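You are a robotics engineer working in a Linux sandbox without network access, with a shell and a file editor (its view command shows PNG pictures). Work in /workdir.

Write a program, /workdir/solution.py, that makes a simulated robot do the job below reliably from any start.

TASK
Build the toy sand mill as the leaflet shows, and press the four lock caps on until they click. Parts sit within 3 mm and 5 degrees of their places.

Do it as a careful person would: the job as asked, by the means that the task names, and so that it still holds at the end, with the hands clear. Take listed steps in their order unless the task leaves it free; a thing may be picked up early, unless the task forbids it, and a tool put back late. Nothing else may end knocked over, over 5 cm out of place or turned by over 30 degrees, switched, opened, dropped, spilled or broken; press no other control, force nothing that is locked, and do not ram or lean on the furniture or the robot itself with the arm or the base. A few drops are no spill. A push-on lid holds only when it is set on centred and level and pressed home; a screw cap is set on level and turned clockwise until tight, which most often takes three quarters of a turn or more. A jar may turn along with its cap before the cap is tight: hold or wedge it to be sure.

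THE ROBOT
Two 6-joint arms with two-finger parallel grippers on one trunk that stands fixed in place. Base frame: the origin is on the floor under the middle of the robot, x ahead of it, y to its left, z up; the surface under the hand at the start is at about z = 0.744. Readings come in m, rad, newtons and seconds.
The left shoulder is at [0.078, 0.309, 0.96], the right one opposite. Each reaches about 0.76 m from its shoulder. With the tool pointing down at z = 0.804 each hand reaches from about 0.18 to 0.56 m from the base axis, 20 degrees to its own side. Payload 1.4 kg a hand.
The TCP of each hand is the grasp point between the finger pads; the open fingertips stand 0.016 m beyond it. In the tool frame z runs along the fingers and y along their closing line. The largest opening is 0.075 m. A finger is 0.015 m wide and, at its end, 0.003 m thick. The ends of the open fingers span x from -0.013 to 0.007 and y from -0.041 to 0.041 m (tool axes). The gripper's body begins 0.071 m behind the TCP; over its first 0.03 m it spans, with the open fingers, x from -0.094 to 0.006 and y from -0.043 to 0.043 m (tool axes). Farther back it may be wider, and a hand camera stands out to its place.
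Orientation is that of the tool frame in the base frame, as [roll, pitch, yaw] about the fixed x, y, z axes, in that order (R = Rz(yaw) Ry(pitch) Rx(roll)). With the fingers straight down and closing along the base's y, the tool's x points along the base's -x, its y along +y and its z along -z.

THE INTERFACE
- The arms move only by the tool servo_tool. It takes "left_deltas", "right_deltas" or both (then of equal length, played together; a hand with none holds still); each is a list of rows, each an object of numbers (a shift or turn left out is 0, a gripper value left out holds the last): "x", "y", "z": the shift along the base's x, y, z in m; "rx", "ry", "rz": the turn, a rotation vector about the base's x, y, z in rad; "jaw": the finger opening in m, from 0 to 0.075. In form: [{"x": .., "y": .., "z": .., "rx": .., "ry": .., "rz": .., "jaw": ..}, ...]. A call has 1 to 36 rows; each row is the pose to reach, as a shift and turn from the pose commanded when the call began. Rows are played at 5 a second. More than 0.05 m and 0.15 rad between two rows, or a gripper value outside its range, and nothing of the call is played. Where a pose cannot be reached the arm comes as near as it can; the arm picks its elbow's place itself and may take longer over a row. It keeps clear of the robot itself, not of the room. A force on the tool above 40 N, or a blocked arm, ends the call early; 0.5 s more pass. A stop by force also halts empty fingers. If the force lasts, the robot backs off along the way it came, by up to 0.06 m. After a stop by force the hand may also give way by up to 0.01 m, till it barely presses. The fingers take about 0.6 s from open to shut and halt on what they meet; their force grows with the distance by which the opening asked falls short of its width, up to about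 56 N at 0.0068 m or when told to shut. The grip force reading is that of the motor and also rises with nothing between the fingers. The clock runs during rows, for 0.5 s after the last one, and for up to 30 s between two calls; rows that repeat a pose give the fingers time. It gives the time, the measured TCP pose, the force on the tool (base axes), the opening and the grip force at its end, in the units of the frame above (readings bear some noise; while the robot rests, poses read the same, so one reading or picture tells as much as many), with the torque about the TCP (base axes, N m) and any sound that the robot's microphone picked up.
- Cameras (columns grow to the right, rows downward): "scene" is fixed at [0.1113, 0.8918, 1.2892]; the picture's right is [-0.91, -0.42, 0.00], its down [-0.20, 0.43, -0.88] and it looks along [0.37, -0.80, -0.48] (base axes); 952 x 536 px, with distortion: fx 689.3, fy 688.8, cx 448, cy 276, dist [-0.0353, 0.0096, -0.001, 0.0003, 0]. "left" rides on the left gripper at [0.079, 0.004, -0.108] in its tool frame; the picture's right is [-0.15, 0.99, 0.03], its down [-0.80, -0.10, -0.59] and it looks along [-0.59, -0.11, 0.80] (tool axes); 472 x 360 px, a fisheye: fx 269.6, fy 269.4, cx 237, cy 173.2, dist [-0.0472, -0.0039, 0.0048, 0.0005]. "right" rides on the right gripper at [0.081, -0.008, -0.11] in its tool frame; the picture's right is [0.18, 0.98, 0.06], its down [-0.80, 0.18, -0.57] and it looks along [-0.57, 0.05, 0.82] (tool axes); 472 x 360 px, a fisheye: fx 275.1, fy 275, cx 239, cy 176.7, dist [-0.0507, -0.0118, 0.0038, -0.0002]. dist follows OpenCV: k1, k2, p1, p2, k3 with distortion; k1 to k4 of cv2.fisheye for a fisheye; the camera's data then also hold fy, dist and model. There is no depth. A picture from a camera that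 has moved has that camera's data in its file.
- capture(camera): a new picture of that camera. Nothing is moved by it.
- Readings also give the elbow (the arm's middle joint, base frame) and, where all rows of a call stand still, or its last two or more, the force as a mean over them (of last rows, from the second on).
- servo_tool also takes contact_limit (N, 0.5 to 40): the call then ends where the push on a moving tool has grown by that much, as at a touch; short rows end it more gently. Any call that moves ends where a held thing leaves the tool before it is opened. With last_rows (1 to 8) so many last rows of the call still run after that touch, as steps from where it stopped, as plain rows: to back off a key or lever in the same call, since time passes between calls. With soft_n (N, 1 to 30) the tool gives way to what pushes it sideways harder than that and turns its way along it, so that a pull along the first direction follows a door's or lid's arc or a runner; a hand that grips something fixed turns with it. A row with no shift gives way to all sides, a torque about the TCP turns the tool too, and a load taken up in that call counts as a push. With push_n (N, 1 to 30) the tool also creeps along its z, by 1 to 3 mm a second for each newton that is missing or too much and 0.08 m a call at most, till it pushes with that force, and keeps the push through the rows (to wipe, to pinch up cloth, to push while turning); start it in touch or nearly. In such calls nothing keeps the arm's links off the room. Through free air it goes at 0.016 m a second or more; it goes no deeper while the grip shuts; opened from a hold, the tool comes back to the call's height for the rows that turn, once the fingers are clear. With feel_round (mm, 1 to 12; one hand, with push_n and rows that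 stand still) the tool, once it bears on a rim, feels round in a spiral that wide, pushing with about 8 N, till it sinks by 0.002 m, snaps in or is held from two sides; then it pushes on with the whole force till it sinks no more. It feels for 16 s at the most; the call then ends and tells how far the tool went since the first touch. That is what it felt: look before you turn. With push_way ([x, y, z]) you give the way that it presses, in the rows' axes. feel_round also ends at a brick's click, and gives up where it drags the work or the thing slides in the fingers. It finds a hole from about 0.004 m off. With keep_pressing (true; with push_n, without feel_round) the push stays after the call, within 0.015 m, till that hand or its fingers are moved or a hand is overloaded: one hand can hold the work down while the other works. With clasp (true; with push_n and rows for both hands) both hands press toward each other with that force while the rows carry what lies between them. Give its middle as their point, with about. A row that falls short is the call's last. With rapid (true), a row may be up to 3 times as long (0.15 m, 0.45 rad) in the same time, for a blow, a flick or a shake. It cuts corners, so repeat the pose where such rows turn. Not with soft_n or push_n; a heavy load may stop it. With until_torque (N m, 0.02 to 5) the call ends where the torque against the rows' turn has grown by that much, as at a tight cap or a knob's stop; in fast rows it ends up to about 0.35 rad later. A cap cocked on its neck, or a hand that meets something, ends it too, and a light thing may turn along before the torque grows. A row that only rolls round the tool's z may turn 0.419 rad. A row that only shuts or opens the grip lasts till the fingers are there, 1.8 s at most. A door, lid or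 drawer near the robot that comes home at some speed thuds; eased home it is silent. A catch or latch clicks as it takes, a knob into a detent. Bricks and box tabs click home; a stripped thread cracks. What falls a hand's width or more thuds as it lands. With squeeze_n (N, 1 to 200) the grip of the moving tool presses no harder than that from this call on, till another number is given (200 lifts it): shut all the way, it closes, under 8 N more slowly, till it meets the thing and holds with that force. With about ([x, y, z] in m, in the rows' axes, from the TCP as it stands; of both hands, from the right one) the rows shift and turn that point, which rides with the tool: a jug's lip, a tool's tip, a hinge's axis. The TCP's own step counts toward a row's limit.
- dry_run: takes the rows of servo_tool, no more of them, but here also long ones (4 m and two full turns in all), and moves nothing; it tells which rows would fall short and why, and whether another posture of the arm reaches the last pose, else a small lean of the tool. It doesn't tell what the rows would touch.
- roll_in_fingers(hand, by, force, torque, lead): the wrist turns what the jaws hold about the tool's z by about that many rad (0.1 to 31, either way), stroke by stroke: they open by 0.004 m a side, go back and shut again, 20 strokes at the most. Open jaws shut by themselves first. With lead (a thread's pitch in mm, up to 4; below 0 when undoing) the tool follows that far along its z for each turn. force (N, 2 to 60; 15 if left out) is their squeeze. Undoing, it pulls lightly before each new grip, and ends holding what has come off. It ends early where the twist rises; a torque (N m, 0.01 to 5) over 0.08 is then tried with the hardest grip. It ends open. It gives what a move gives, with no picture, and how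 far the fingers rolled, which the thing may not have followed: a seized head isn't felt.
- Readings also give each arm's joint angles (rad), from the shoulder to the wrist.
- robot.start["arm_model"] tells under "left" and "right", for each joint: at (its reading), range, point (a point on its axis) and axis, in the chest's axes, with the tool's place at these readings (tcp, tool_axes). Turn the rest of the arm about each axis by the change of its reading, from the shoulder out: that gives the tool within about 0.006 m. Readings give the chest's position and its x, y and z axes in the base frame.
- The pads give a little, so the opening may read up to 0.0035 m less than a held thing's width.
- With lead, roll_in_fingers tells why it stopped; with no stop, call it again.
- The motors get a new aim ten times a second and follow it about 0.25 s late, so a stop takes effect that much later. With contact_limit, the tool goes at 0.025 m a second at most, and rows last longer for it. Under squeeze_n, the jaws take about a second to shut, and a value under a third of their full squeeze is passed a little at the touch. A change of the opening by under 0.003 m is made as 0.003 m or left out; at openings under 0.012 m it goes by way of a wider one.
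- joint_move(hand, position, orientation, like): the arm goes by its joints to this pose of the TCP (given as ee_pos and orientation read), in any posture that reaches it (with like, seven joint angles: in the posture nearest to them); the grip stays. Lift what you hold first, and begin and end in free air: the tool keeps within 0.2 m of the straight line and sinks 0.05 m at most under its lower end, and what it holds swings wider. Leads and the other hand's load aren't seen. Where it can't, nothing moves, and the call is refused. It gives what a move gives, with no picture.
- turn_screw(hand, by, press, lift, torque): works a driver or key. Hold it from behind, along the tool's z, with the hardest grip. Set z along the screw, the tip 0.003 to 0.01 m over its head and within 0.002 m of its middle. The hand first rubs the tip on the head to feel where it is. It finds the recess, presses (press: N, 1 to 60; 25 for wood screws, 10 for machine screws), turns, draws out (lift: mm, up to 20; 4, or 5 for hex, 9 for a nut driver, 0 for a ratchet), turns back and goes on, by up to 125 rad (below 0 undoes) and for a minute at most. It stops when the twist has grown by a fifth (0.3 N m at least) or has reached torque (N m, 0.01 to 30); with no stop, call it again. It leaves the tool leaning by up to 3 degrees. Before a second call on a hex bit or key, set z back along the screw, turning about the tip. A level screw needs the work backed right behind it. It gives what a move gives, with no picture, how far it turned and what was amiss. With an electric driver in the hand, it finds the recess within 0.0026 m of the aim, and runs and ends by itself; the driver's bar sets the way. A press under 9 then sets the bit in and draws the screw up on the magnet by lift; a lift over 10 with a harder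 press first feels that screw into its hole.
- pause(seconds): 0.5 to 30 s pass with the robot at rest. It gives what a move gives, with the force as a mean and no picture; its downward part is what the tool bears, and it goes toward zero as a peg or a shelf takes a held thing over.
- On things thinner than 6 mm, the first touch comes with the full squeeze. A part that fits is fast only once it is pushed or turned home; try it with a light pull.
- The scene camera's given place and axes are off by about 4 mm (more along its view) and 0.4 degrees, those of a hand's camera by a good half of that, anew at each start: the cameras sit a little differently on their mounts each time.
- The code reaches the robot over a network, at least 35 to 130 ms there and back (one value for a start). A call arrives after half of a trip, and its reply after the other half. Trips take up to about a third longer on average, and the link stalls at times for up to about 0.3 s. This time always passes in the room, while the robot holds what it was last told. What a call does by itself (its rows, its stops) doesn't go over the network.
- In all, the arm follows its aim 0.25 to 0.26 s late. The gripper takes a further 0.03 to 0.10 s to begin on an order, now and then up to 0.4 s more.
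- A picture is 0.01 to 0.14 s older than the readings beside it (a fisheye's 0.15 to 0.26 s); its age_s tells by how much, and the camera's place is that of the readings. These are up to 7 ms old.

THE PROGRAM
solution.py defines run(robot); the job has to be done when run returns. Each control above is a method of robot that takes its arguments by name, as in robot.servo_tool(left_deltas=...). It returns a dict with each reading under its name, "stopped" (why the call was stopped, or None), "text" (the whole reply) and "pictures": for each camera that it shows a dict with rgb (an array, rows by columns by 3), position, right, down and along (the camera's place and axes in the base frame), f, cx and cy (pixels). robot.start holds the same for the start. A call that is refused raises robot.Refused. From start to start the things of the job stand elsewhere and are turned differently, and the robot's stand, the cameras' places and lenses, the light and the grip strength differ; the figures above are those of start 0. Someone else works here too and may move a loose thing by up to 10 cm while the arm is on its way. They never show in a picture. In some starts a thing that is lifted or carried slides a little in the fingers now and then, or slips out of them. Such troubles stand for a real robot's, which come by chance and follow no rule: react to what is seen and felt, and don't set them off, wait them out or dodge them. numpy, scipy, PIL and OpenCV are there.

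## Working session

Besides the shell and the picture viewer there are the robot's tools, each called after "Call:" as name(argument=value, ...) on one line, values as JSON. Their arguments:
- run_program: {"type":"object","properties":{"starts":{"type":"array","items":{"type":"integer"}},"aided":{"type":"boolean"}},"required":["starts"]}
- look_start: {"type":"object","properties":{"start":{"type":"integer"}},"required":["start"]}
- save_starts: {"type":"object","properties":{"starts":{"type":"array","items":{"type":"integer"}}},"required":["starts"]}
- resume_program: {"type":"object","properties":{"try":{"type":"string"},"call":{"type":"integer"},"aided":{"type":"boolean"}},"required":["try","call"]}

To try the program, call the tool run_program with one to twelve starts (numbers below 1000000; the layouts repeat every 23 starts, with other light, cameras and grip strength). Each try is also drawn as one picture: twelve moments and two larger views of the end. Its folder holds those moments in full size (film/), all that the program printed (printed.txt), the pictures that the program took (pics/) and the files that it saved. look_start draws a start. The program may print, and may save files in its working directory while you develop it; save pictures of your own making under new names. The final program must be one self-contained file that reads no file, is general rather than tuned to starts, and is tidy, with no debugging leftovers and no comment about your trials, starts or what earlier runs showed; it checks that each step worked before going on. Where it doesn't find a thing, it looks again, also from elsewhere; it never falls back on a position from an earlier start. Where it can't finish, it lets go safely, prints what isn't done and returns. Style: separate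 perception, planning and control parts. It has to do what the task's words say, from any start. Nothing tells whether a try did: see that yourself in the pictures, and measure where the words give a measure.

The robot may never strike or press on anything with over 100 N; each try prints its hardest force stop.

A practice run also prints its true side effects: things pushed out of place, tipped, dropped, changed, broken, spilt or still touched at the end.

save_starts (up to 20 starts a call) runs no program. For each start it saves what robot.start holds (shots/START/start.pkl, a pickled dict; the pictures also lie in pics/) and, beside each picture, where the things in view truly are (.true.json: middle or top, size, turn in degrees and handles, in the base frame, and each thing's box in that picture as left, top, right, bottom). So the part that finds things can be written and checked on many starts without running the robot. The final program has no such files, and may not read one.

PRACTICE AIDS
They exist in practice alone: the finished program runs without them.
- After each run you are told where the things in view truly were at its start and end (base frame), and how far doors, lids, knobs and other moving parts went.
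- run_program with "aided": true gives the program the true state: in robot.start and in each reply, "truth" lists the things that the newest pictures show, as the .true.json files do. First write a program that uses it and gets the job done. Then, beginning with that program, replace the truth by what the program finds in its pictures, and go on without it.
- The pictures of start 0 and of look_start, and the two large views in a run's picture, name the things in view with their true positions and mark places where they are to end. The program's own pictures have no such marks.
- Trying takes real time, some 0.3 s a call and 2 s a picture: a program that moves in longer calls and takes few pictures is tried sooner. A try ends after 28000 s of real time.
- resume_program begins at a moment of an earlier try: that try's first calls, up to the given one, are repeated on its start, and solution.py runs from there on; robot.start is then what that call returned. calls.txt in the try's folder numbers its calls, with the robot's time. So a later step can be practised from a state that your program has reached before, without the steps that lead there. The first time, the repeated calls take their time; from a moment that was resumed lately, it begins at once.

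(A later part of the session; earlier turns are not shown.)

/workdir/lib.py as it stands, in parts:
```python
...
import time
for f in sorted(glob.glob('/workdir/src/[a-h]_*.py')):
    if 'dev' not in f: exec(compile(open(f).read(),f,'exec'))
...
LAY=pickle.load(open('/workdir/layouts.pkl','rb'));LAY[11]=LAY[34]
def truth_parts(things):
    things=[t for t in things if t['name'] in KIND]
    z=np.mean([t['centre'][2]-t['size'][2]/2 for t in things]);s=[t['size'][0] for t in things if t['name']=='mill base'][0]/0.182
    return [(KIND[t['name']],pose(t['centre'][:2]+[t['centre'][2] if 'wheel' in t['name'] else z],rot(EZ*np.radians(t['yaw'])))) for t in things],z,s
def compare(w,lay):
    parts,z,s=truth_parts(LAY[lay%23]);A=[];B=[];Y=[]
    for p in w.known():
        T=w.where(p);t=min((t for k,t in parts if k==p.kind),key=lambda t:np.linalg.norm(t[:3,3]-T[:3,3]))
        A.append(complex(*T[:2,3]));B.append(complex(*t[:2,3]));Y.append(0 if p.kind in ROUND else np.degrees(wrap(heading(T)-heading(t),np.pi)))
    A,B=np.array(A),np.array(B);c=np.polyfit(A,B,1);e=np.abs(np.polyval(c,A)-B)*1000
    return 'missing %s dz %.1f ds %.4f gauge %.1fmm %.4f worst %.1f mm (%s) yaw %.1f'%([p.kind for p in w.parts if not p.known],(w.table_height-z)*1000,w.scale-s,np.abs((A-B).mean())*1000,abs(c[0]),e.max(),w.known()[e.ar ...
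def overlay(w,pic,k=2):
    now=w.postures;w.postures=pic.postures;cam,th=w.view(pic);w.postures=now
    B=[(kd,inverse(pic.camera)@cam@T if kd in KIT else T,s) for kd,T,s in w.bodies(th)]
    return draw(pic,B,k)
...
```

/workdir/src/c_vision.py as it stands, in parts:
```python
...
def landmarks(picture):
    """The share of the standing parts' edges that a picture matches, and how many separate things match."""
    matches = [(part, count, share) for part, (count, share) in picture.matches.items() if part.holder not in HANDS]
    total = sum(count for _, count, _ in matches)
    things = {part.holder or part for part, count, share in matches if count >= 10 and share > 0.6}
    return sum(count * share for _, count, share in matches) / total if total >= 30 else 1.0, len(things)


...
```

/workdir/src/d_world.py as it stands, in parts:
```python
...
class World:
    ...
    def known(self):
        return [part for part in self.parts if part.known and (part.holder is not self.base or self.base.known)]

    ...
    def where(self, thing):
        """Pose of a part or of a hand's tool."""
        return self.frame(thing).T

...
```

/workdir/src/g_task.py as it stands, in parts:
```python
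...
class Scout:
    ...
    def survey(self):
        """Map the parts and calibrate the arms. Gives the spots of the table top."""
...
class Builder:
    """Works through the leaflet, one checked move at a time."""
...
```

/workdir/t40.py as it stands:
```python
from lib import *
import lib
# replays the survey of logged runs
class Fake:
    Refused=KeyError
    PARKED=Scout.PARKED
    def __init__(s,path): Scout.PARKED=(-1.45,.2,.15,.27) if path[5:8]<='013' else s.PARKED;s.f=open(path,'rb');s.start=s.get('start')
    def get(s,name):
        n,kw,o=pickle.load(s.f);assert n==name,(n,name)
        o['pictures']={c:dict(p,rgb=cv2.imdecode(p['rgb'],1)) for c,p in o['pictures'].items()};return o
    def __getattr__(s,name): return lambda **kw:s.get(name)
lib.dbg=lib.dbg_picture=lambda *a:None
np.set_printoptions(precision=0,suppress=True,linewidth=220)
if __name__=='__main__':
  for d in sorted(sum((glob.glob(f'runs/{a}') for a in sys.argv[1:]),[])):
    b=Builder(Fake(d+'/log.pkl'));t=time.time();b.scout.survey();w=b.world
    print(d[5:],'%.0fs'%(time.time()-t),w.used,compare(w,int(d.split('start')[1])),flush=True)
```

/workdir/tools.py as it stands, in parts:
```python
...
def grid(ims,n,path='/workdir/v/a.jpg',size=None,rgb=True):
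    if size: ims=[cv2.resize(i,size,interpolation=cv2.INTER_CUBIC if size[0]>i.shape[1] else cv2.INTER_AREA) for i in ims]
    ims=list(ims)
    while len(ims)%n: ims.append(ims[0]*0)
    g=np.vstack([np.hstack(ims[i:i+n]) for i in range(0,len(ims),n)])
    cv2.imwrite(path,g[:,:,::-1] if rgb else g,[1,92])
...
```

View /workdir/v/a.jpg

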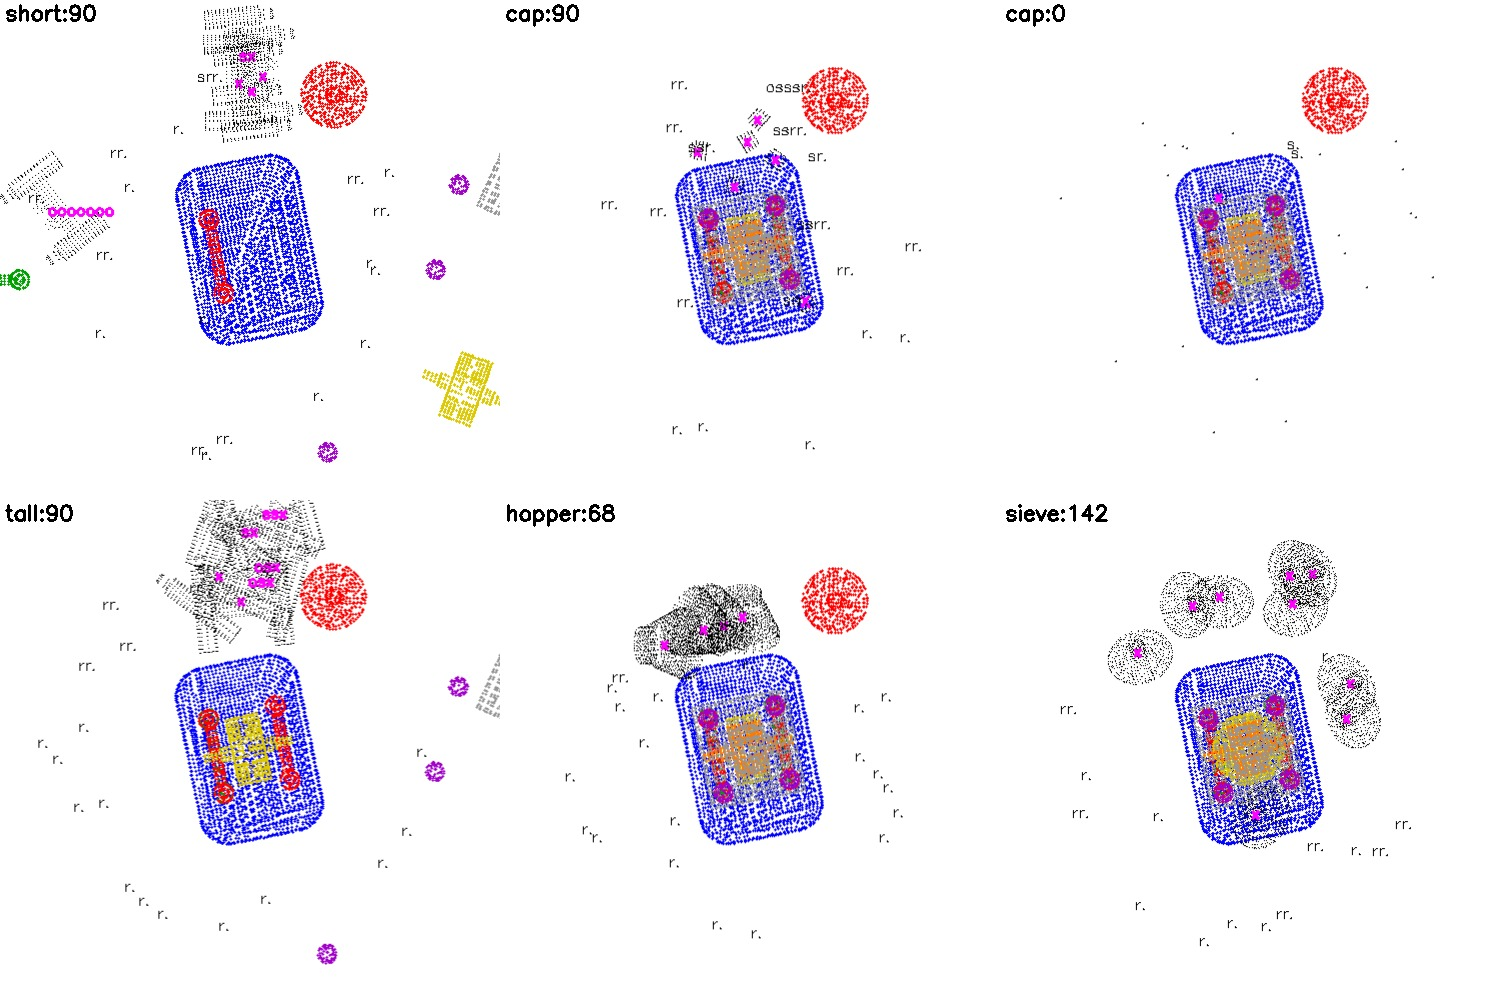

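```bash
cd /workdir && head -c 1500 runs/014_start27/dbg.txt | grep -v "^      pic"; sed -i "s#glob.glob('/workdir/src/\[a-h\]_\*.py')#glob.glob(os.environ.get('SRC','/workdir/src')+'/[a-h]_*.py')#" lib.py; (SRC=/workdir/bak/src_016 python3 t40.py 014_start27 &) ; cat > t67.py <<'EOF'
from t40 import *
d='runs/'+sys.argv[1]
orig=World.replay
def rp(s,p):
    print('before',compare(s,int(d.split('start')[1])));print([(q.kind,(s.where(q)[:2,3]*1000).round()) for q in s.known()])
    orig(s,p);print('after',compare(s,int(d.split('start')[1])));print([(x.name,'%.2f/%d'%landmarks(x)) for x in p]);global PICS;PICS=p
    if not hasattr(s,'done'): s.done=1;grid([cv2.resize(overlay(s,x),(472,360),interpolation=cv2.INTER_AREA) for x in p],4)
World.replay=rp
b=Builder(Fake(d+'/log.pkl'));b.scout.survey()
print([(k,(T[:2,3]*1000).round()) for k,T in truth_parts(LAY[int(d.split('start')[1])%23])[0]])
EOF
python3 t67.py 014_start27 | sed 's/array//g'
```

```text
missing [] scale 0.9930
MOVE short left tilt 20 width 9 fit cost 0.3 [534.6 433.2 750.3] -> [534.8 253.6 761.6] call 25 wall 82 cpu 22
   seen [ 2.8 -2.2  1.4 -8.1 -8.1 -3.1]
     settle [ 1.1 -0.4  0.6 -0.2 -0.5  4.7]
   gap 8.6 of 9.4
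   in hand [ 0.3  0.1 -0.3  0.7  7.5 -1.5] gap 8.6
     settle [ 1.1 -0.4  0.6  1.2 -2.9 -6.9]
     settle [ 1.1 -0.6  0.6 -0.1 -2.7 -5.8]
     settle [ 1.2 -0.6  0.6 -0.1 -2.8 -8.5]
     settle [  1.2  -0.4   0.6   0.9  -3.2 -10.1]
   seen [ 2.4 -0.4  2.4  0.1 -6.  -9.6]
     settle [ 1.  -0.2 -1.   0.8  1.9 -7.4]
     settle [-0.9 -0.3 -0.9  2.4  7.6 -8.6]
     settle [-0.3 -0.5  0.   1.3  5.6 -9. ]
   seen [-1.2 -0.1 -1.2  2.9  9.6 -8.7]
     settle [-0.9  0.2 -0.2  3.   7.6 -7. ]
     settle [ 0.6  0.2  3.2  0.9 -0.3 -2. ]
     settle [ 0.5 -0.7  2.2 -1.3  0.7  2.6]
     settle [ 0.5 -0.7  2.1 -0
014_start27 16s 220 missing [] dz 0.6 ds -0.0015 gauge 5.1mm 1.0002 worst 0.8 mm (short) yaw 0.4
before missing ['short', 'hopper', 'sieve', 'big', 'small', 'deck', 'cap', 'cap', 'cap', 'cap'] dz -4.4 ds 0.0112 gauge 10.9mm 0.9844 worst 0.6 mm (short) yaw 0.4
[('base', ([545., 214.])), ('tall', ([460., 598.])), ('tall', ([321., 456.])), ('short', ([541., 431.]))]
after missing ['short', 'hopper', 'sieve', 'big', 'small', 'deck', 'cap', 'cap', 'cap', 'cap'] dz -3.3 ds 0.0096 gauge 10.6mm 0.9873 worst 0.5 mm (short) yaw 0.4
[('scene', '1.00/4'), ('left', '0.98/4'), ('right', '0.00/0'), ('left', '0.97/4'), ('left', '1.00/1'), ('left', '0.98/1'), ('left', '0.99/2'), ('left', '0.96/3'), ('right', '0.00/0'), ('right', '0.00/0'), ('right', '0.00/0'), ('right', '1.00/0'), ('right', '1.00/0')]
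before missing ['short', 'hopper', 'sieve', 'big', 'small', 'deck', 'cap', 'cap'] dz -3.3 ds 0.0096 gauge 11.3mm 0.9888 worst 0.7 mm (cap) yaw 0.4
[('base', ([545., 215.])), ('tall', ([459., 597.])), ('tall', ([321., 456.])), ('short', ([541., 431.])), ('cap', ([367., 165.])), ('cap', ([354., 102.]))]
after missing ['short', 'hopper', 'sieve', 'big', 'small', 'deck', 'cap', 'cap'] dz -3.2 ds 0.0098 gauge 11.6mm 0.9889 worst 0.7 mm (cap) yaw 0.3
[('scene', '0.97/5'), ('left', '0.98/6'), ('right', '0.10/1'), ('left', '0.97/6'), ('left', '1.00/3'), ('left', '0.98/1'), ('left', '0.99/2'), ('left', '0.96/3'), ('right', '0.01/0'), ('right', '0.00/0'), ('right', '0.00/0'), ('right', '1.00/0'), ('right', '1.00/0')]
before missing ['short', 'hopper', 'sieve', 'big', 'small', 'deck', 'cap', 'cap'] dz -3.2 ds 0.0098 gauge 11.6mm 0.9889 worst 0.7 mm (cap) yaw 0.3
[('base', ([545., 214.])), ('tall', ([459., 597.])), ('tall', ([321., 456.])), ('short', ([540., 430.])), ('cap', ([367., 165.])), ('cap', ([354., 101.]))]
after missing ['short', 'hopper', 'sieve', 'big', 'small', 'deck', 'cap', 'cap'] dz -2.9 ds 0.0093 gauge 11.4mm 0.9895 worst 0.8 mm (cap) yaw 0.3
[('scene', '0.97/5'), ('left', '0.98/6'), ('right', '0.10/1'), ('left', '0.97/6'), ('left', '1.00/3'), ('left', '0.98/1'), ('left', '0.99/2'), ('left', '0.96/3'), ('right', '0.00/0'), ('right', '0.00/0'), ('right', '0.00/0'), ('right', '1.00/0'), ('right', '1.00/0')]
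before missing ['short', 'sieve', 'big', 'small', 'deck', 'cap', 'cap'] dz -2.9 ds 0.0093 gauge 126.8mm 0.3158 worst 430.3 mm (hopper) yaw 0.3
[('base', ([544., 214.])), ('tall', ([459., 597.])), ('tall', ([321., 456.])), ('short', ([540., 430.])), ('hopper', ([278., 794.])), ('cap', ([366., 165.])), ('cap', ([354., 101.]))]
after missing ['short', 'sieve', 'big', 'small', 'deck', 'cap', 'cap'] dz -3.1 ds 0.0081 gauge 126.8mm 0.3171 worst 431.0 mm (hopper) yaw 0.2
[('scene', '0.97/5'), ('left', '0.98/6'), ('right', '0.99/4'), ('left', '0.97/6'), ('left', '1.00/3'), ('left', '0.98/1'), ('left', '0.99/2'), ('left', '0.88/3'), ('right', '0.99/2'), ('right', '0.76/2'), ('right', '0.87/6'), ('right', '1.00/0'), ('right', '1.00/0')]
[('base', ([535., 224.])), ('short', ([531., 437.])), ('short', ([281., 247.])), ('big', ([232., 501.])), ('tall', ([452., 602.])), ('tall', ([315., 463.])), ('small', ([420., 488.])), ('deck', ([616., -13.])), ('hopper', ([ 266., -141.])), ('sieve', ([398.,  13.])), ('cap', ([ 435., -272.])), ('cap', ([358., 175.])), ('cap', ([279., -31.])), ('cap', ([346., 112.]))]
```

```bash
cd /workdir && ls && wc -l src/*.py && cat t67.py && cat t40.py && cat lib.py
```

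```text
__pycache__
att.py
bak
cal.pkl
cal.py
cases.py
cs
d.sh
dev.py
dims.json
ed.py
final.sh
g.py
gm.py
gz.py
kin.pkl
layouts.pkl
lib.py
mk.sh
mv.sh
o1
o2
o3
o4
p.py
pics
plot.py
r62.sh
runs
shots
solution.py
src
st.py
start0
sv
t1.py
t10.py
t11.py
t12.py
t13.py
t14.py
t15.py
t16.py
t17.py
t18.py
t19.py
t2.py
t20.py
t21.py
t22.py
t23.py
t24.py
t25.py
t26.py
t27.py
t28.py
t29.py
t3.py
t30.py
t31.py
t32.py
t33.py
t34.py
t35.py
t36.py
t37.py
t38.py
t39.py
t4.py
t40.py
t41.py
t42.py
t43.py
t44.py
t45.py
t46.py
t47.py
t48.py
t49.py
t5.py
t50.py
t51.py
t52.py
t53.py
t54.py
t55.py
t56.py
t57.py
t58.py
t6.py
t60.py
t61.py
t62.py
t63.py
t64.py
t65.py
t66.py
t67.py
t7.py
t8.py
t9.py
tools.py
v
   174 src/a_head.py
   192 src/b_shapes.py
    97 src/b_shapes_dev.py
   211 src/c_vis_dev.py
   305 src/c_vision.py
   812 src/d_world.py
    19 src/e0.py
    39 src/e1.py
    27 src/e2.py
    51 src/e3.py
   554 src/e_plan.py
   167 src/f_control.py
   492 src/g_task.py
     6 src/h_run.py
    39 src/x_dbg.py
    13 src/x_drop.py
    26 src/x_log.py
    14 src/x_run.py
  3238 total
from t40 import *
d='runs/'+sys.argv[1]
orig=World.replay
def rp(s,p):
    print('before',compare(s,int(d.split('start')[1])));print([(q.kind,(s.where(q)[:2,3]*1000).round()) for q in s.known()])
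    orig(s,p);print('after',compare(s,int(d.split('start')[1])));print([(x.name,'%.2f/%d'%landmarks(x)) for x in p]);global PICS;PICS=p
    if not hasattr(s,'done'): s.done=1;grid([cv2.resize(overlay(s,x),(472,360),interpolation=cv2.INTER_AREA) for x in p],4)
World.replay=rp
b=Builder(Fake(d+'/log.pkl'));b.scout.survey()
print([(k,(T[:2,3]*1000).round()) for k,T in truth_parts(LAY[int(d.split('start')[1])%23])[0]])
from lib import *
import lib
# replays the survey of logged runs
class Fake:
    Refused=KeyError
    PARKED=Scout.PARKED
    def __init__(s,path): Scout.PARKED=(-1.45,.2,.15,.27) if path[5:8]<='013' else s.PARKED;s.f=open(path,'rb');s.start=s.get('start')
    def get(s,name):
        n,kw,o=pickle.load(s.f);assert n==name,(n,name)
        o['pictures']={c:dict(p,rgb=cv2.imdecode(p['rgb'],1)) for c,p in o['pictures'].items()};return o
    def __getattr__(s,name): return lambda **kw:s.get(name)
lib.dbg=lib.dbg_picture=lambda *a:None
np.set_printoptions(precision=0,suppress=True,linewidth=220)
if __name__=='__main__':
  for d in sorted(sum((glob.glob(f'runs/{a}') for a in sys.argv[1:]),[])):
    b=Builder(Fake(d+'/log.pkl'));t=time.time();b.scout.survey();w=b.world
    print(d[5:],'%.0fs'%(time.time()-t),w.used,compare(w,int(d.split('start')[1])),flush=True)
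import os
os.environ['OMP_NUM_THREADS']=os.environ['OPENBLAS_NUM_THREADS']='1'
from tools import *
import time
for f in sorted(glob.glob(os.environ.get('SRC','/workdir/src')+'/[a-h]_*.py')):
    if 'dev' not in f: exec(compile(open(f).read(),f,'exec'))
KIND={v:k for k,v in NAMES.items()}
LAY=pickle.load(open('/workdir/layouts.pkl','rb'));LAY[11]=LAY[34]
def truth_parts(things):
    things=[t for t in things if t['name'] in KIND]
    z=np.mean([t['centre'][2]-t['size'][2]/2 for t in things]);s=[t['size'][0] for t in things if t['name']=='mill base'][0]/0.182
    return [(KIND[t['name']],pose(t['centre'][:2]+[t['centre'][2] if 'wheel' in t['name'] else z],rot(EZ*np.radians(t['yaw'])))) for t in things],z,s
def compare(w,lay):
    parts,z,s=truth_parts(LAY[lay%23]);A=[];B=[];Y=[]
    for p in w.known():
        T=w.where(p);t=min((t for k,t in parts if k==p.kind),key=lambda t:np.linalg.norm(t[:3,3]-T[:3,3]))
        A.append(complex(*T[:2,3]));B.append(complex(*t[:2,3]));Y.append(0 if p.kind in ROUND else np.degrees(wrap(heading(T)-heading(t),np.pi)))
    A,B=np.array(A),np.array(B);c=np.polyfit(A,B,1);e=np.abs(np.polyval(c,A)-B)*1000
    return 'missing %s dz %.1f ds %.4f gauge %.1fmm %.4f worst %.1f mm (%s) yaw %.1f'%([p.kind for p in w.parts if not p.known],(w.table_height-z)*1000,w.scale-s,np.abs((A-B).mean())*1000,abs(c[0]),e.max(),w.known()[e.argmax()].kind,np.abs(Y).max())
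def overlay(w,pic,k=2):
    now=w.postures;w.postures=pic.postures;cam,th=w.view(pic);w.postures=now
    B=[(kd,inverse(pic.camera)@cam@T if kd in KIT else T,s) for kd,T,s in w.bodies(th)]
    return draw(pic,B,k)
def draw(pic,B,k=2):
    ol=Outline(pic,B,range(len(B)));im=cv2.resize(pic.rgb,None,fx=k,fy=k,interpolation=cv2.INTER_CUBIC)
    for p in ol.pixel: cv2.circle(im,tuple(((p+.5)*k*16-8).astype(int).tolist()),14,(0,255,255),-1,cv2.LINE_AA,4)
    return im
class Replay:
    """Feeds logged replies to a checkpointed builder."""
    def __init__(s,run,call):
        import pickle
        exec(open('/workdir/src/x_dbg.py').read(),globals());globals()['DBG']=sys.stdout
        s.dir=glob.glob(f'/workdir/runs/{run}')[0];s.L=loadq(s.dir+'/log.pkl');s.b=load_checkpoint(f'{s.dir}/ck/{call}.pkl');s.n=call;s.w=s.b.world
    def next(s):
        while True:
            s.n+=1;n,kw,o=s.L[s.n]
            if n=='capture': d=o['pictures'][kw['camera']];return Picture(kw['camera'],dict(d,rgb=cv2.imdecode(d['rgb'],1)),s.w.postures)
            for h in HANDS:
                if 'jaw' in kw.get(h+'_deltas',[{}])[0]: s.b.rig.arms[h].gripping=kw[h+'_deltas'][0]['jaw']==0
            s.b.rig.read(o)
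    def part(s,kind): return [p for p in s.w.parts if p.kind==kind]
def load_case(path):
    class U(pickle.Unpickler):
        def persistent_load(self, k): return SHAPES[k[1:]] if k[0] == 'S' else globals()[k[1:]]
    return U(open(path, 'rb')).load()
def dbg(*a): print(*a)
```

```bash
cd /workdir && cat src/d_world.py
```

```text
# ======================================================================================
# Perception: one Kalman filter over the parts, the cameras and the arms' true geometry
# ======================================================================================

Posture = collections.namedtuple("Posture", "joints lag gap gripping")


class Guess:
    """A pose, with the slopes of its twist by the filter's state."""

    def __init__(self, T, slopes):
        self.T, self.slopes = T, slopes

    def __matmul__(self, other):
        if isinstance(other, Guess):
            return Guess(self.T @ other.T, self.slopes + adjoint(self.T) @ other.slopes)
        return Guess(self.T @ other, self.slopes)

    def inverse(self):
        T = inverse(self.T)
        return Guess(T, -adjoint(T) @ self.slopes)


class Node:
    """An uncertain pose: six numbers of the state shift it and turn it about a pivot."""

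    def __init__(self, world, T, sigmas):
        self.world, self.index = world, world.allot(sigmas)
        self.reference, self.pivot = T, T[:3, 3]

    def reset(self, T, sigmas, pivot=None):
        self.reference, self.pivot = T, T[:3, 3] if pivot is None else np.asarray(pivot, float)
        self.world.x[self.index] = 0
        self.world.P[self.index] = self.world.P[:, self.index] = 0
        self.loosen(sigmas)

    def loosen(self, sigmas):
        self.world.P[self.index, self.index] += np.square(sigmas)

    def guess(self):
        x = self.world.x[self.index]
        slopes = np.zeros((6, len(self.world.x)))
        slopes[:, self.index] = adjoint(pose(self.pivot + x[:3]))
        return Guess(pose(self.pivot + x[:3], rot(x[3:])) @ shifted(self.reference, -self.pivot), slopes)


class ArmModel:
    """Where the tool truly is for given joint readings: offsets, sag and backlash in the joints, a shift of the tool
    as far as the joints allow it, and a wandering rest in both."""

    TERMS = np.array([[0.025, 0.015, 0.015, 0.06, 0.05, 0.06],      # offset
                      [0.004, 0.006, 0.006, 0.006, 0.006, 0.003],   # gain
                      [0, 0.0015, 0.0015, 0.002, 0.002, 0],         # sag per N m
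                      [0, 0.002, 0.002, 0.002, 0.002, 0],           # backlash taken up by weight
                      [0.002, 0.0015, 0.0015, 0.002, 0.002, 0.002]])  # backlash taken up by friction
    WANDER = np.array([0.0013, 0.0012, 0.0015, 0.002, 0.002, 0.002, 0.0002, 0.0002, 0.0001])
    ASTRAY = np.array([0.01] * 6 + [0.007, 0.007, 0.004])
    MASSES = np.array([1.5, 1.0, 0.47, 0.4, 0.7])

    def __init__(self, world, kinematics, mount):
        self.world, self.kin = world, kinematics
        self.terms, self.wander = world.allot(self.TERMS.ravel()), world.allot(self.WANDER)
        self.shift = world.allot([0.04, 0.02, 0.02])
        self.stand = Node(world, pose(kinematics.origin), [0.003, 0.003, 0.003, 0.012, 0.015, 0])
        self.flange = Node(world, np.eye(4), [0.0015, 0.001, 0.002, 0.004, 0.004, 0])
        self.mount = Node(world, mount, [0.002] * 3 + [0.004] * 3)

    def anchor(self, q):
        """Take in that with these readings the fingertips are within some millimetres of where they are read."""
        tool, P = self.tool(q), self.world.P
        slopes = adjoint(pose(-tool.T[:3, 3]))[:3] @ tool.slopes
        P -= P @ slopes.T @ np.linalg.solve(slopes @ P @ slopes.T + 0.007 ** 2 * np.eye(3), slopes @ P)

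    def drift(self, q, travel):
        """What the model doesn't explain changes as the joints travel, and is largest at full stretch."""
        kept = np.exp(-np.r_[travel, [travel[2]] * 3] / 0.12 - min(travel.max() / 0.04, 0.1))
        size = self.WANDER * np.r_[np.ones(6), [1 + 35 * max(0.85 - q[2], 0)] * 3]
        x, P = self.world.x, self.world.P
        x[self.wander] *= kept
        P[self.wander] *= kept[:, None]
        P[:, self.wander] *= kept
        P[self.wander, self.wander] += (1 - kept ** 2) * size ** 2

    def weight_torques(self, q):
        _, points, axes = self.kin.chain(q)
        centres = np.vstack([(points[1:5] + points[2:]) / 2, points[5] + 0.08 * axes[5]])
        moments = np.array([self.MASSES[max(j - 1, 0):] @ (centres[max(j - 1, 0):] - points[j]) for j in range(6)])
        return 9.81 * (moments[:, 0] * axes[:, 1] - moments[:, 1] * axes[:, 0])

    def corrected(self, q, lag):
        """The true joint angles, and their slopes by the state."""
        torques, J = self.weight_torques(q), self.kin.jacobian(q)
        features = np.r_[np.ones(6), q - [0, 0.4, 1.4, 1, 0, 0], torques - [0, 6, 5, 0, 0, 0],
                         np.tanh(torques / [1, 0.3, 0.3, 0.08, 0.08, 1]), lag]
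        slopes = np.zeros((6, len(self.world.x)))
        slopes[:, self.terms], slopes[:, self.wander[:6]] = np.tile(np.eye(6), len(self.TERMS)) * features, np.eye(6)
        slopes[:, self.shift] = np.linalg.solve(J.T @ J + 0.028 ** 2 * np.eye(6), J[:3].T)
        return q + slopes @ self.world.x, slopes

    def footing(self):
        return self.stand.guess() @ pose(-self.kin.origin)

    def tool(self, q, lag=np.zeros(6)):
        q, slopes = self.corrected(q, lag)
        T, points, axes = self.kin.chain(q)
        slopes = np.vstack([np.cross(points, axes).T, axes.T]) @ slopes
        slopes[:3, self.wander[6:]] = np.eye(3)
        return self.footing() @ Guess(shifted(T, self.world.x[self.wander[6:]]), slopes) @ self.flange.guess()

    def true_joints(self, T):
        """The true joint angles for one tool pose or a stack of them."""
        return self.kin.inverse(inverse(self.footing().T) @ T @ inverse(self.flange.guess().T))

    def slack(self, T):
        """Distance from the joints' limits, which hold for the readings too, at a tool pose or a stack of them."""
        read = self.true_joints(pose(-self.world.x[self.shift]) @ T) - self.world.x[self.terms[:6]]
        return np.minimum(self.kin.slack(self.true_joints(T)), self.kin.slack(read))

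    def joints_for(self, T, lag=np.zeros(6)):
        """Joint readings for a true tool pose, or for the nearest one that the arm reaches."""
        q = self.kin.nearest(T)
        for _ in range(3):
            q = self.kin.nearest(moved(T, difference(self.kin.forward(q), self.tool(q, lag).T)))
        return q


class Part:
    """A part of the kit. Its holder is None on the table, a hand's name, or the part that it sits on.
    Its mishaps are the tool poses at which handling it went wrong."""

    def __init__(self, kind, node):
        self.kind, self.node, self.shape = kind, node, SHAPES[kind]
        self.holder, self.known, self.built = None, False, kind == "base"
        self.mishaps, self.votes = {hand: [] for hand in HANDS}, 0

    def play(self):
        """How far it may have moved unnoticed."""
        if self.holder in HANDS:
            return np.array([0.0015, 0.0005, 0.0015, 0.02, 0.04, 0.02])
        if self.holder is None:
            lean = 0.04 if self.kind in WHEELS else 0.002
            return np.array([0.002, 0.002, 0.0001, lean, lean, 0.03])
        return np.array([0.0006, 0.0006, 0.001, 0.012, 0.3 if self.kind in WHEELS else 0.012, 0.012])


class Silhouette:
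    """A grid of a picture's rays around a part, each with how much its colour speaks for or against the part."""

    def __init__(self, world, picture, part, margin, count):
        camera, things = world.view(picture)
        others = [body for thing, body in zip(things, world.bodies(things)) if thing[0] is not part]
        self.kind, self.eye, self.scale, self.count = part.kind, inverse(camera), world.scale, count
        centre = apply(self.eye, world.middle(part))
        self.steps = np.linspace(-1, 1, count) * (part.shape.radius + margin) / np.linalg.norm(centre)
        self.facing = pose(turn=turning(centre, EZ))
        rays = unit(box(self.steps, self.steps, [1])) @ self.facing[:3, :3]
        pixels = picture.project(rays)
        gain = likeness(chroma(picture.sample(pixels[None])[0]), PAINT[part.kind], picture.table) - 0.5
        which, depth = first_hits(others, rays)
        explained = np.array([PAINT.get(body[0]) == PAINT[part.kind] for body in others] + [False])[which]
        self.rays, self.depth = rays, np.where(picture.inside(pixels), depth, 0)
        self.gain = np.where(explained, np.minimum(gain, 0), gain)

    def gains(self, T):
        """Those of the rays on which the part would show at this pose."""
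        return self.gain[first_hits([(self.kind, self.eye @ T, self.scale)], self.rays)[1] < self.depth]

    def votes(self, points):
        """The gains of the rays through points in the room, or zero where these don't show."""
        points = apply(self.facing @ self.eye, points)
        cells = (points[:, :2] / np.maximum(points[:, 2:], 1e-3) - self.steps[0]) / (self.steps[1] - self.steps[0])
        within = np.clip(cells, 0, self.count - 1)
        index = np.rint(within).astype(int) @ [self.count, 1]
        return self.gain[index] * (within == cells).all(1) * (np.linalg.norm(points, axis=1) < self.depth[index])


class World:
    SIZE = 220
    BLUR = {"yellow": 0.3, "orange": 0.25, "dark": 0.5}

    def __init__(self, start):
        self.x, self.P, self.used = np.zeros(self.SIZE), np.zeros((self.SIZE, self.SIZE)), 0
        self.rng = np.random.default_rng(0)
        self.table = Node(self, pose([0, 0, 0.742]), [0, 0, 0.008, 0, 0, 0])
        self.size_index = self.allot([0.025])[0]
        self.swell = dict(zip(("scene",) + HANDS, self.allot([0.15] * 3)))
        self.x[list(self.swell.values())] = -0.18
        stated = {name: Picture(name, data, {}).stated for name, data in start["pictures"].items()}
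        self.scene_camera = Node(self, stated["scene"], [0.005] * 3 + [0.008] * 3)
        self.arms = {h: ArmModel(self, Kinematics(h, start), inverse(read_pose(start, h)) @ stated[h]) for h in HANDS}
        self.parts = [Part(kind, Node(self, np.eye(4), [0] * 6)) for kind, count in KIT.items() for _ in range(count)]
        self.base, self.hopper, self.sieve = (part for part in self.parts if part.kind in ("base", "hopper", "sieve"))
        for arm in self.arms.values():
            arm.anchor(arm.kin.joints(start))
        self.postures, self.tints, self.first_doubt = {}, {name: [] for name in stated}, self.P.copy()

    def allot(self, sigmas):
        index = np.arange(self.used, self.used + len(sigmas))
        self.P[index, index] = np.square(sigmas)
        self.used += len(sigmas)
        return index

    @property
    def scale(self):
        return 1 + self.x[self.size_index]

    @property
    def table_height(self):
        return self.table.guess().T[2, 3]

    def known(self):
        return [part for part in self.parts if part.known and (part.holder is not self.base or self.base.known)]

    def held(self, hand):
        return next((part for part in self.known() if part.holder == hand), None)

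    def frame(self, holder, cache=None):
        cache = {} if cache is None else cache
        if holder not in cache:
            if holder is None:
                cache[holder] = self.table.guess()
            elif holder in HANDS:
                cache[holder] = self.arms[holder].tool(*self.postures[holder][:2])
            else:
                cache[holder] = self.frame(holder.holder, cache) @ holder.node.guess()
        return cache[holder]

    def where(self, thing):
        """Pose of a part or of a hand's tool."""
        return self.frame(thing).T

    def middle(self, part):
        return apply(self.where(part), part.shape.centre * self.scale)

    def scene(self):
        return [(part, self.where(part)) for part in self.known()]

    def attach(self, part, holder, T, doubt=1.0, pivot=None):
        """From now on the part rides on this holder, at about this pose in the room."""
        local = inverse(self.where(holder)) @ T
        part.holder, part.known, part.votes = holder, True, 0
        part.node.reset(local, part.play() * doubt, pivot)

    def resting(self, part, T):
        """This pose, lowered or raised until the part touches the table."""
        return shifted(T, EZ * (self.table_height - apply(T, part.shape.corners * self.scale)[:, 2].min()))

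    def lay(self, part, T, doubt=2.0):
        """Take the part to rest on the table, turned like this pose."""
        free = 8 if part.kind in WHEELS or T[2, 2] < 0.95 else 1
        self.attach(part, None, self.resting(part, T), np.array([doubt, doubt, free, min(free, 3), min(free, 3), doubt]))

    def discover(self, part, T):
        """Take in a lost part's pose, turned as near to its last one as its symmetry allows. It may be propped up."""
        T = min(T @ symmetries(part.kind), key=lambda twin: apart(twin, self.where(part)))
        if apart(self.resting(part, T), T) < 0.001 and np.abs(LEANS[part.kind] - lean_of(part.kind, T)).min() < 0.001:
            self.lay(part, T)
        else:
            self.attach(part, None, T, 2.0)
            part.node.loosen([0, 0, 0.002, 0.06, 0.06, 0])

    def suppose(self, part, T):
        """The part is to be looked for near this pose."""
        self.attach(part, None, T)
        part.known = False

    def lose(self, part):
        """The part is somewhere on the table, likely near the spot under its last place."""
        self.suppose(part, self.resting(part, pose(self.where(part)[:3, 3])))

    def advance(self, postures):
        """Take in new readings."""
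        for hand, posture in postures.items():
            self.arms[hand].drift(posture.joints, np.abs(posture.joints - self.postures.get(hand, posture).joints))
        self.postures = dict(postures)

    def view(self, picture):
        """The camera's pose, and each body's owner, kind and pose in the camera."""
        cache = {}
        if picture.name == "scene":
            camera = self.scene_camera.guess()
        else:
            camera = self.frame(picture.name, cache) @ self.arms[picture.name].mount.guess()
        eye = camera.inverse()
        things = [(part, part.kind, eye @ self.frame(part, cache)) for part in self.known()]
        for hand, posture in self.postures.items():
            tool = eye @ self.frame(hand, cache)
            things += [(hand, "finger+", tool @ pose(EY * posture.gap / 2)),
                       (hand, "finger-", tool @ pose(-EY * posture.gap / 2)), (None, "palm", tool)]
            if hand != picture.name:
                points = self.arms[hand].kin.chain(posture.joints)[1]
                things.append((None, "bracket", tool))
                for kind, a, b in zip(("link", "link", "wrist"), points[1:], points[2:]):
                    things.append((None, kind, eye @ pose(a, turning(EZ, b - a))))
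        return camera.T, things + [(None, "beam", eye)]

    def bodies(self, things):
        return [(kind, guess.T, self.scale if kind in KIT else 1.0) for _, kind, guess in things]

    def learn_table(self, picture):
        """Each camera's idea of the table's colour comes from around the base."""
        tint = picture.table_tint(self.where(self.base)[:3, 3]) if self.base.known else None
< truncated lines 305-549 >
...ax(1).reshape(x.shape)
        return np.dstack([x, y, inland - 0.015, within])[::2, ::2].reshape(-1, 4)

    def hot_spots(self, kind, height):
        """Separate places on the table where something of this kind's paint shows at this height."""
        x, y = np.meshgrid(np.arange(0.1, 0.92, 0.008), np.arange(-0.95, 0.95, 0.008))
        spots = level(np.c_[x.ravel(), y.ravel()], height)
        support = self.support(spots, PAINT[kind]).reshape(x.shape)
        support = ndimage.uniform_filter(support, {"base": 13, "deck": 9, "hopper": 4, "sieve": 3}.get(kind, 1)).ravel()
        spots, support = spots[support > -0.6], support[support > -0.6]
        support[self.taken(spots, 0.004) | (self.votes(spots, [PAINT[kind]])[0] < 0.3)] = -9
        radius = SHAPES[kind].radius
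        around = self.bare_table((spots[:, None, :2] + circle(radius + 0.012, 12)).reshape(-1, 2))
        doubt = np.maximum(0.65 - around.reshape(-1, 12).mean(1), 0)
        if kind == "deck":
            doubt += np.maximum(self.support(spots + 0.09 * EZ, "white") + 0.3, 0)
        support -= doubt
        for _ in range(5):
            if support.max(initial=-9) < -0.8:
                return
            best = support.argmax()
            support[np.linalg.norm(spots - spots[best], axis=1) < max(0.8 * radius, 0.018)] = -9
            yield spots[best] * [1, 1, 0], doubt[best]

    def candidates(self, kind, lean, count):
        """The most promising poses of a part that rests with this lean."""
        world, shape = self.world, SHAPES[kind]
        rest = pose(turn=rot(EX * lean))
        rest = shifted(rest, -apply(rest, shape.centre * world.scale))
        rest[2, 3] += world.table_height - apply(rest, shape.corners * world.scale)[:, 2].min()
        probes = apply(rest, shape.spread(28, 0.002) * world.scale)
        core = shape.spread(200, 0.002)
        core = apply(rest, core[np.linalg.norm(core - shape.centre, axis=1).argmin()] * world.scale)
        upright = abs(math.sin(lean)) < 0.01
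        yaws = [0.0] if kind in ROUND and upright else np.radians(np.arange(0, 180 if upright else 360, 12))
        turned = np.array([probes @ rot(EZ * yaw).T for yaw in yaws])
        grid = level(np.array(list(itertools.product(range(-2, 3), repeat=2))), 0)
        scored = []
        for spot, doubt in self.hot_spots(kind, core[2]):
            spots = np.tile(spot, (len(yaws), 1))
            for step in np.array([0.3, 0.15, 0.06]) * min(shape.radius, 0.055):
                points = spots[:, None, None] + step * grid[:, None] + turned[:, None]
                score = self.support(points.reshape(-1, 3), PAINT[kind]).reshape(points.shape[:3]).mean(2)
                spots = spots + step * grid[(score - 0.001 * (grid ** 2).sum(1)).argmax(1)]
            score = score.max(1)
            peaks = np.flatnonzero(score >= ndimage.maximum_filter1d(score, 5, mode="wrap"))
            peaks = peaks[np.argsort(-score[peaks])[:2]]
            scored += [(score[i] - doubt, spots[i], yaws[i]) for i in peaks
                       if score[i] > -0.4 and self.taken(spots[i] + turned[i], 0.0).mean() < 0.2]
        return [pose(spot, rot(EZ * yaw)) @ rest for _, spot, yaw in sorted(scored, key=lambda s: -s[0])[:count]]

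    def taken(self, points, margin):
        return clearances(self.world, self.world.known(), points, margin + 0.001) < margin

    def views(self, kind, T):
        """The pictures that show most of a part at this pose, each with its view of the room and the other bodies."""
        scale, scene, views = self.world.scale, self.world.scene(), []
        for picture, robot in zip(self.pictures, self.robot_bodies):
            if picture.inside(picture.locate(apply(T, [SHAPES[kind].centre])))[0]:
                eye = inverse(picture.camera)
                others = [(part.kind, eye @ place, scale) for part, place in scene] + robot
                views.append((len(Outline(picture, [(kind, eye @ T, scale)] + others, [0]).body), picture, eye, others))
        return [view[1:] for view in sorted(views, key=lambda view: -view[0])[:4] if view[0] >= 8]

    def refine(self, kind, T, freedom):
        """Move a pose onto the edges, which may lie a little aside in each picture as a whole. Its share of matched
        edges tells whether there is such a part; the finer grade tells similar poses apart."""
        scale, views = self.world.scale, self.views(kind, T)
        for reach in (9.0, 5.0, 3.0, 3.0):
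            H, g, matched, exact = np.diag([1e3] * 3 + [5.0] * 3)[freedom][:, freedom], 0, [], []
            for picture, eye, others in views:
                bodies = [(kind, eye @ T, scale)] + others
                outline = Outline(picture, bodies, [0])
                outline.seek(picture, bodies, reach)
                residual, slopes, weight, good = outline.equations(0, eye @ T, scale, -0.18, reach / 3.6)
                slopes = slopes[:, :6] @ adjoint(eye @ pose(T[:3, 3]))[:, freedom]
                aside, rest = np.c_[outline.normal, np.full(len(good), 0.3)], np.c_[slopes, residual]
                rest -= aside @ np.linalg.solve(aside.T * weight @ aside + 2 * np.eye(3), aside.T * weight @ rest)
                H, g = H + slopes.T * weight @ rest[:, :-1], g + slopes.T * weight @ rest[:, -1]
                matched.append(good)
                exact += list(outline.weight / (1 + (rest[:, -1] / (0.5 + outline.vague)) ** 2))
            shares = sorted(good.sum() / max(len(good), 1) for good in matched)
            if sum(shares) <= 0.3 * len(shares):
                return None
            T = moved(T, -np.linalg.solve(H, g) @ np.eye(6)[freedom])
        probes = apply(T, SHAPES[kind].spread(28, 0.002) * scale)
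        buried = self.taken(probes, -0.001) | (probes[:, 2] < self.world.table_height - 0.002)
        if sum(map(np.sum, matched)) < self.least_edges or buried.mean() > 0.05:
            return None
        hole = sum(hole_evidence(picture, T) for picture, _, _ in views) if kind == "cap" else 0.0
        return Match(sum(exact) / (len(exact) + 10) + 0.1 * hole, np.mean(shares[len(shares) // 3:]), T)

    def resting_matches(self, part, lean, enough):
        """Matches of a part that rests on the table with this lean, until one has a large enough share."""
        matches = []

        def try_out(poses):
            for T in poses:
                if all(match.share <= enough for match in matches):
                    matches.extend(filter(None, [self.refine(part.kind, T, self.ON_TABLE)]))

        last = self.world.resting(part, self.world.where(part))
        try_out(self.candidates(part.kind, lean, 5) + [last] * int(abs(lean_of(part.kind, last) - lean) < 0.03))
        T = best_pose(matches, 0.4)
        if T is not None and (part.kind not in ROUND or abs(T[2, 2]) < 0.99):
            centre = apply(T, part.shape.centre * self.world.scale)
            yaws = np.radians(np.arange(22.5, 180 if T[2, 2] > 0.99 else 360, 22.5))
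            try_out(pose(centre, rot(EZ * yaw)) @ shifted(T, -centre) for yaw in yaws)
        return matches

    def lying_matches(self, part, enough):
        return [match for lean in LEANS[part.kind] for match in self.resting_matches(part, lean, enough)]

    def tumbled_matches(self, part, silhouettes):
        """Matches of a part that may lean or lie on others. They have to be clearly better than resting ones."""
        poses = tumbled_poses(self.world, part, silhouettes)
        for count in (6, 3, 3):
            matches = filter(None, (self.refine(part.kind, T, self.ANYHOW) for T in poses))
            matches = sorted(matches, key=lambda match: -match.grade)[:count]
            poses = [match.T for match in matches]
        return [match._replace(grade=match.grade - 0.07) for match in matches]


def best_pose(matches, least_share):
    matches = [match for match in matches if match.share > least_share]
    return max(matches, key=lambda match: match.grade).T if matches else None


def hole_evidence(picture, T):
    """From -0.5 to 1: whether the hole of a cap at this pose shows darker than the rim on all sides of it."""
    if unit(apply(inverse(T), picture.camera[:3, 3]))[2] > -0.3:
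        return 0.0
    rings = [picture.locate(apply(T, level(circle(radius * MM, 8), 0))) for radius in (0.5 * PIN_RADIUS, CAP_RADIUS - 2)]
    hole, rim = np.log(picture.sample(np.array(rings)).max(2) + 8)
    return np.clip(2 * (np.median(rim) - np.median(hole)) - 0.5, -0.5, 1)


def tumbled_poses(world, part, silhouettes):
    """Unlike poses, turned any way, in which a part covers its colour: the survivors of rounds of random changes."""
    rng, shape, table = world.rng, part.shape, world.table_height
    probes = (shape.spread(64, 0.002) - shape.centre) * world.scale
    votes = lambda points: sum(silhouette.votes(points) for silhouette in silhouettes) - 2.0 * (points[:, 2] < table)
    spots = world.middle(part) * [1, 1, 0] + rng.uniform([-0.13, -0.13, table], [0.13, 0.13, table + 0.24], (200000, 3))
    spots = spots[np.argsort(spots[:, 2] - votes(spots))[:200]]
    turns = Rotation.from_quat(rng.normal(size=(4000, 4))).as_matrix()
    centres = rng.choice(spots, len(turns)) - np.einsum("nij,nj->ni", turns, rng.choice(probes, len(turns)))
    for survivors in np.geomspace(2000, 32, 24).astype(int):
        brood = max(4000 // len(turns), 2)
        steps = rng.normal(size=(len(turns), brood, 6)) * rng.uniform(0.1, 1, (len(turns), brood, 1)) ** 2
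        steps[:, 0] = 0
        centres = centres[:, None] + 0.15 * shape.radius * steps[..., :3]
        turns = Rotation.from_rotvec(0.3 * steps[..., 3:].reshape(-1, 3)).as_matrix().reshape(-1, brood, 3, 3) @ turns[:, None]
        points = centres[:, :, None] + probes @ turns.swapaxes(2, 3)
        score = votes(points.reshape(-1, 3)).reshape(points.shape[:3]).mean(2)
        order = np.argsort(-score.max(1))
        centres, turns = (family[order, score[order].argmax(1)] for family in (centres, turns))
        niches = np.c_[(centres - centres[0]) / shape.radius, 2 * turns[:, :, 1 if part.kind in WHEELS else 2]]
        best = np.sort(np.unique(np.rint(niches).astype(int), axis=0, return_index=True)[1])[:survivors]
        centres, turns = centres[best], turns[best]
    return [pose(centre, turn) @ pose(-shape.centre * world.scale) for centre, turn in zip(centres, turns)]


def find_base(world, pictures):
    """Make the base known from the one picture that shows it best, and give that picture."""
    x, P, now = world.x.copy(), world.P.copy(), world.postures
    best = (45, None, None)
    for picture in pictures:
        for T in Finder(world, [picture]).candidates("base", 0.0, 2):
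            world.lay(world.base, T, 6.0)
            world.observe(picture)
            count, share = picture.matches.get(world.base, (0, 0.0))
            if share > 0.8 and abs(world.scale - 1) < 0.08:
                best = max(best, (count * share ** 3, picture, T), key=lambda b: b[0])
            world.x, world.P, world.postures, world.base.known = x.copy(), P.copy(), now, False
            picture.camera, world.tints[picture.name] = picture.stated, []
        if best[0] > 90:
            break
    if best[1] is not None:
        world.lay(world.base, best[2], 6.0)
    return best[1]


def make_map(world, pictures):
    """Calibrate the cameras on the base, then find the other parts and calibrate on them too."""
    now = world.postures
    if not world.base.known:
        seed = find_base(world, pictures)
        if seed is None:
            return
        centre = world.where(world.base)[None, :3, 3]
        off_centre = lambda p: (p is not seed) * np.linalg.norm((p.locate(centre)[0] - p.middle) / p.focal + [0, 0.25])
        for picture in sorted(pictures, key=off_centre):
            x, P = world.x.copy(), world.P.copy()
            world.observe(picture)
            count, share = picture.matches.get(world.base, (0, 0.0))
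            if count < 25 or share < 0.7:
                world.x, world.P = x, P
                picture.matches = {}
    for least in (0.7, 0.66, 0.62, 0.62):
        for picture in pictures:
            world.advance(picture.postures)
            if len(picture.matches) < 3:
                picture.camera = world.view(picture)[0]
        finder = Finder(world, pictures)
        for part in world.parts:
            enough = 1.0 if part.kind == "deck" else 0.9
            T = None if part.known else best_pose(finder.resting_matches(part, 0.0, enough), least)
            if T is not None:
                world.lay(part, T)
        world.replay(sorted(pictures, key=lambda p: p.name != "scene"))
        if len(world.known()) == len(world.parts):
            break
    world.advance(now)


def regain(world, part, pictures):
    """Move a part's believed pose to where, some way around, its silhouette covers its colour best."""
    rng, local, holder = world.rng, part.node.guess().T, world.where(part.holder)
    centre = apply(local, part.shape.centre * world.scale)
    silhouettes = [Silhouette(world, picture, part, 0.02, 36) for picture in pictures]

    def varied(step):
        step = step * part.play()
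        return holder @ pose(centre + step[:3], rot(step[3:])) @ shifted(local, -centre)

    def loss(step):
        return 0.01 * step @ step - sum(silhouette.gains(varied(step)).sum() for silhouette in silhouettes)

    steps = rng.normal(0, 9, (80, 6))
    for _ in range(12):
        best = np.array(sorted(steps, key=loss)[:12])
        steps = np.vstack([best[:3], rng.multivariate_normal(best.mean(0), 1.4 * np.cov(best.T) + 0.1 * np.eye(6), 45)])
    world.attach(part, part.holder, varied(steps[0]), 1.5)


def track(world, pictures, parts):
    """Follow parts through pictures of one moment. Gives those that are neither where they were nor near there."""
    def observe():
        for picture in pictures:
            world.observe(picture, parts)

    observe()
    for part in sorted(parts, key=lambda part: part is not world.base):
        if shown(pictures, part) is False:
            dbg("      regain", part.kind)  # dev
            before = world.x.copy(), world.P.copy(), part.node.reference, part.node.pivot
            regain(world, part, pictures)
            observe()
            if not shown(pictures, part):
                world.x, world.P, part.node.reference, part.node.pivot = before
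                yield part


def clearances(world, parts, points, far):
    """Each point's distance from the nearest of these parts, up to a limit."""
    nearest, scale = np.full(len(points), float(far)), world.scale
    for part in parts:
        T = world.where(part)
        middle = apply(T, part.shape.centre * scale)
        near = np.flatnonzero(((points - middle) ** 2).sum(1) < (part.shape.radius * scale + far) ** 2)
        if len(near):
            distance = part.shape.distance(apply(inverse(T), points[near]) / scale) * scale
            nearest[near] = np.minimum(nearest[near], distance)
    return nearest
```

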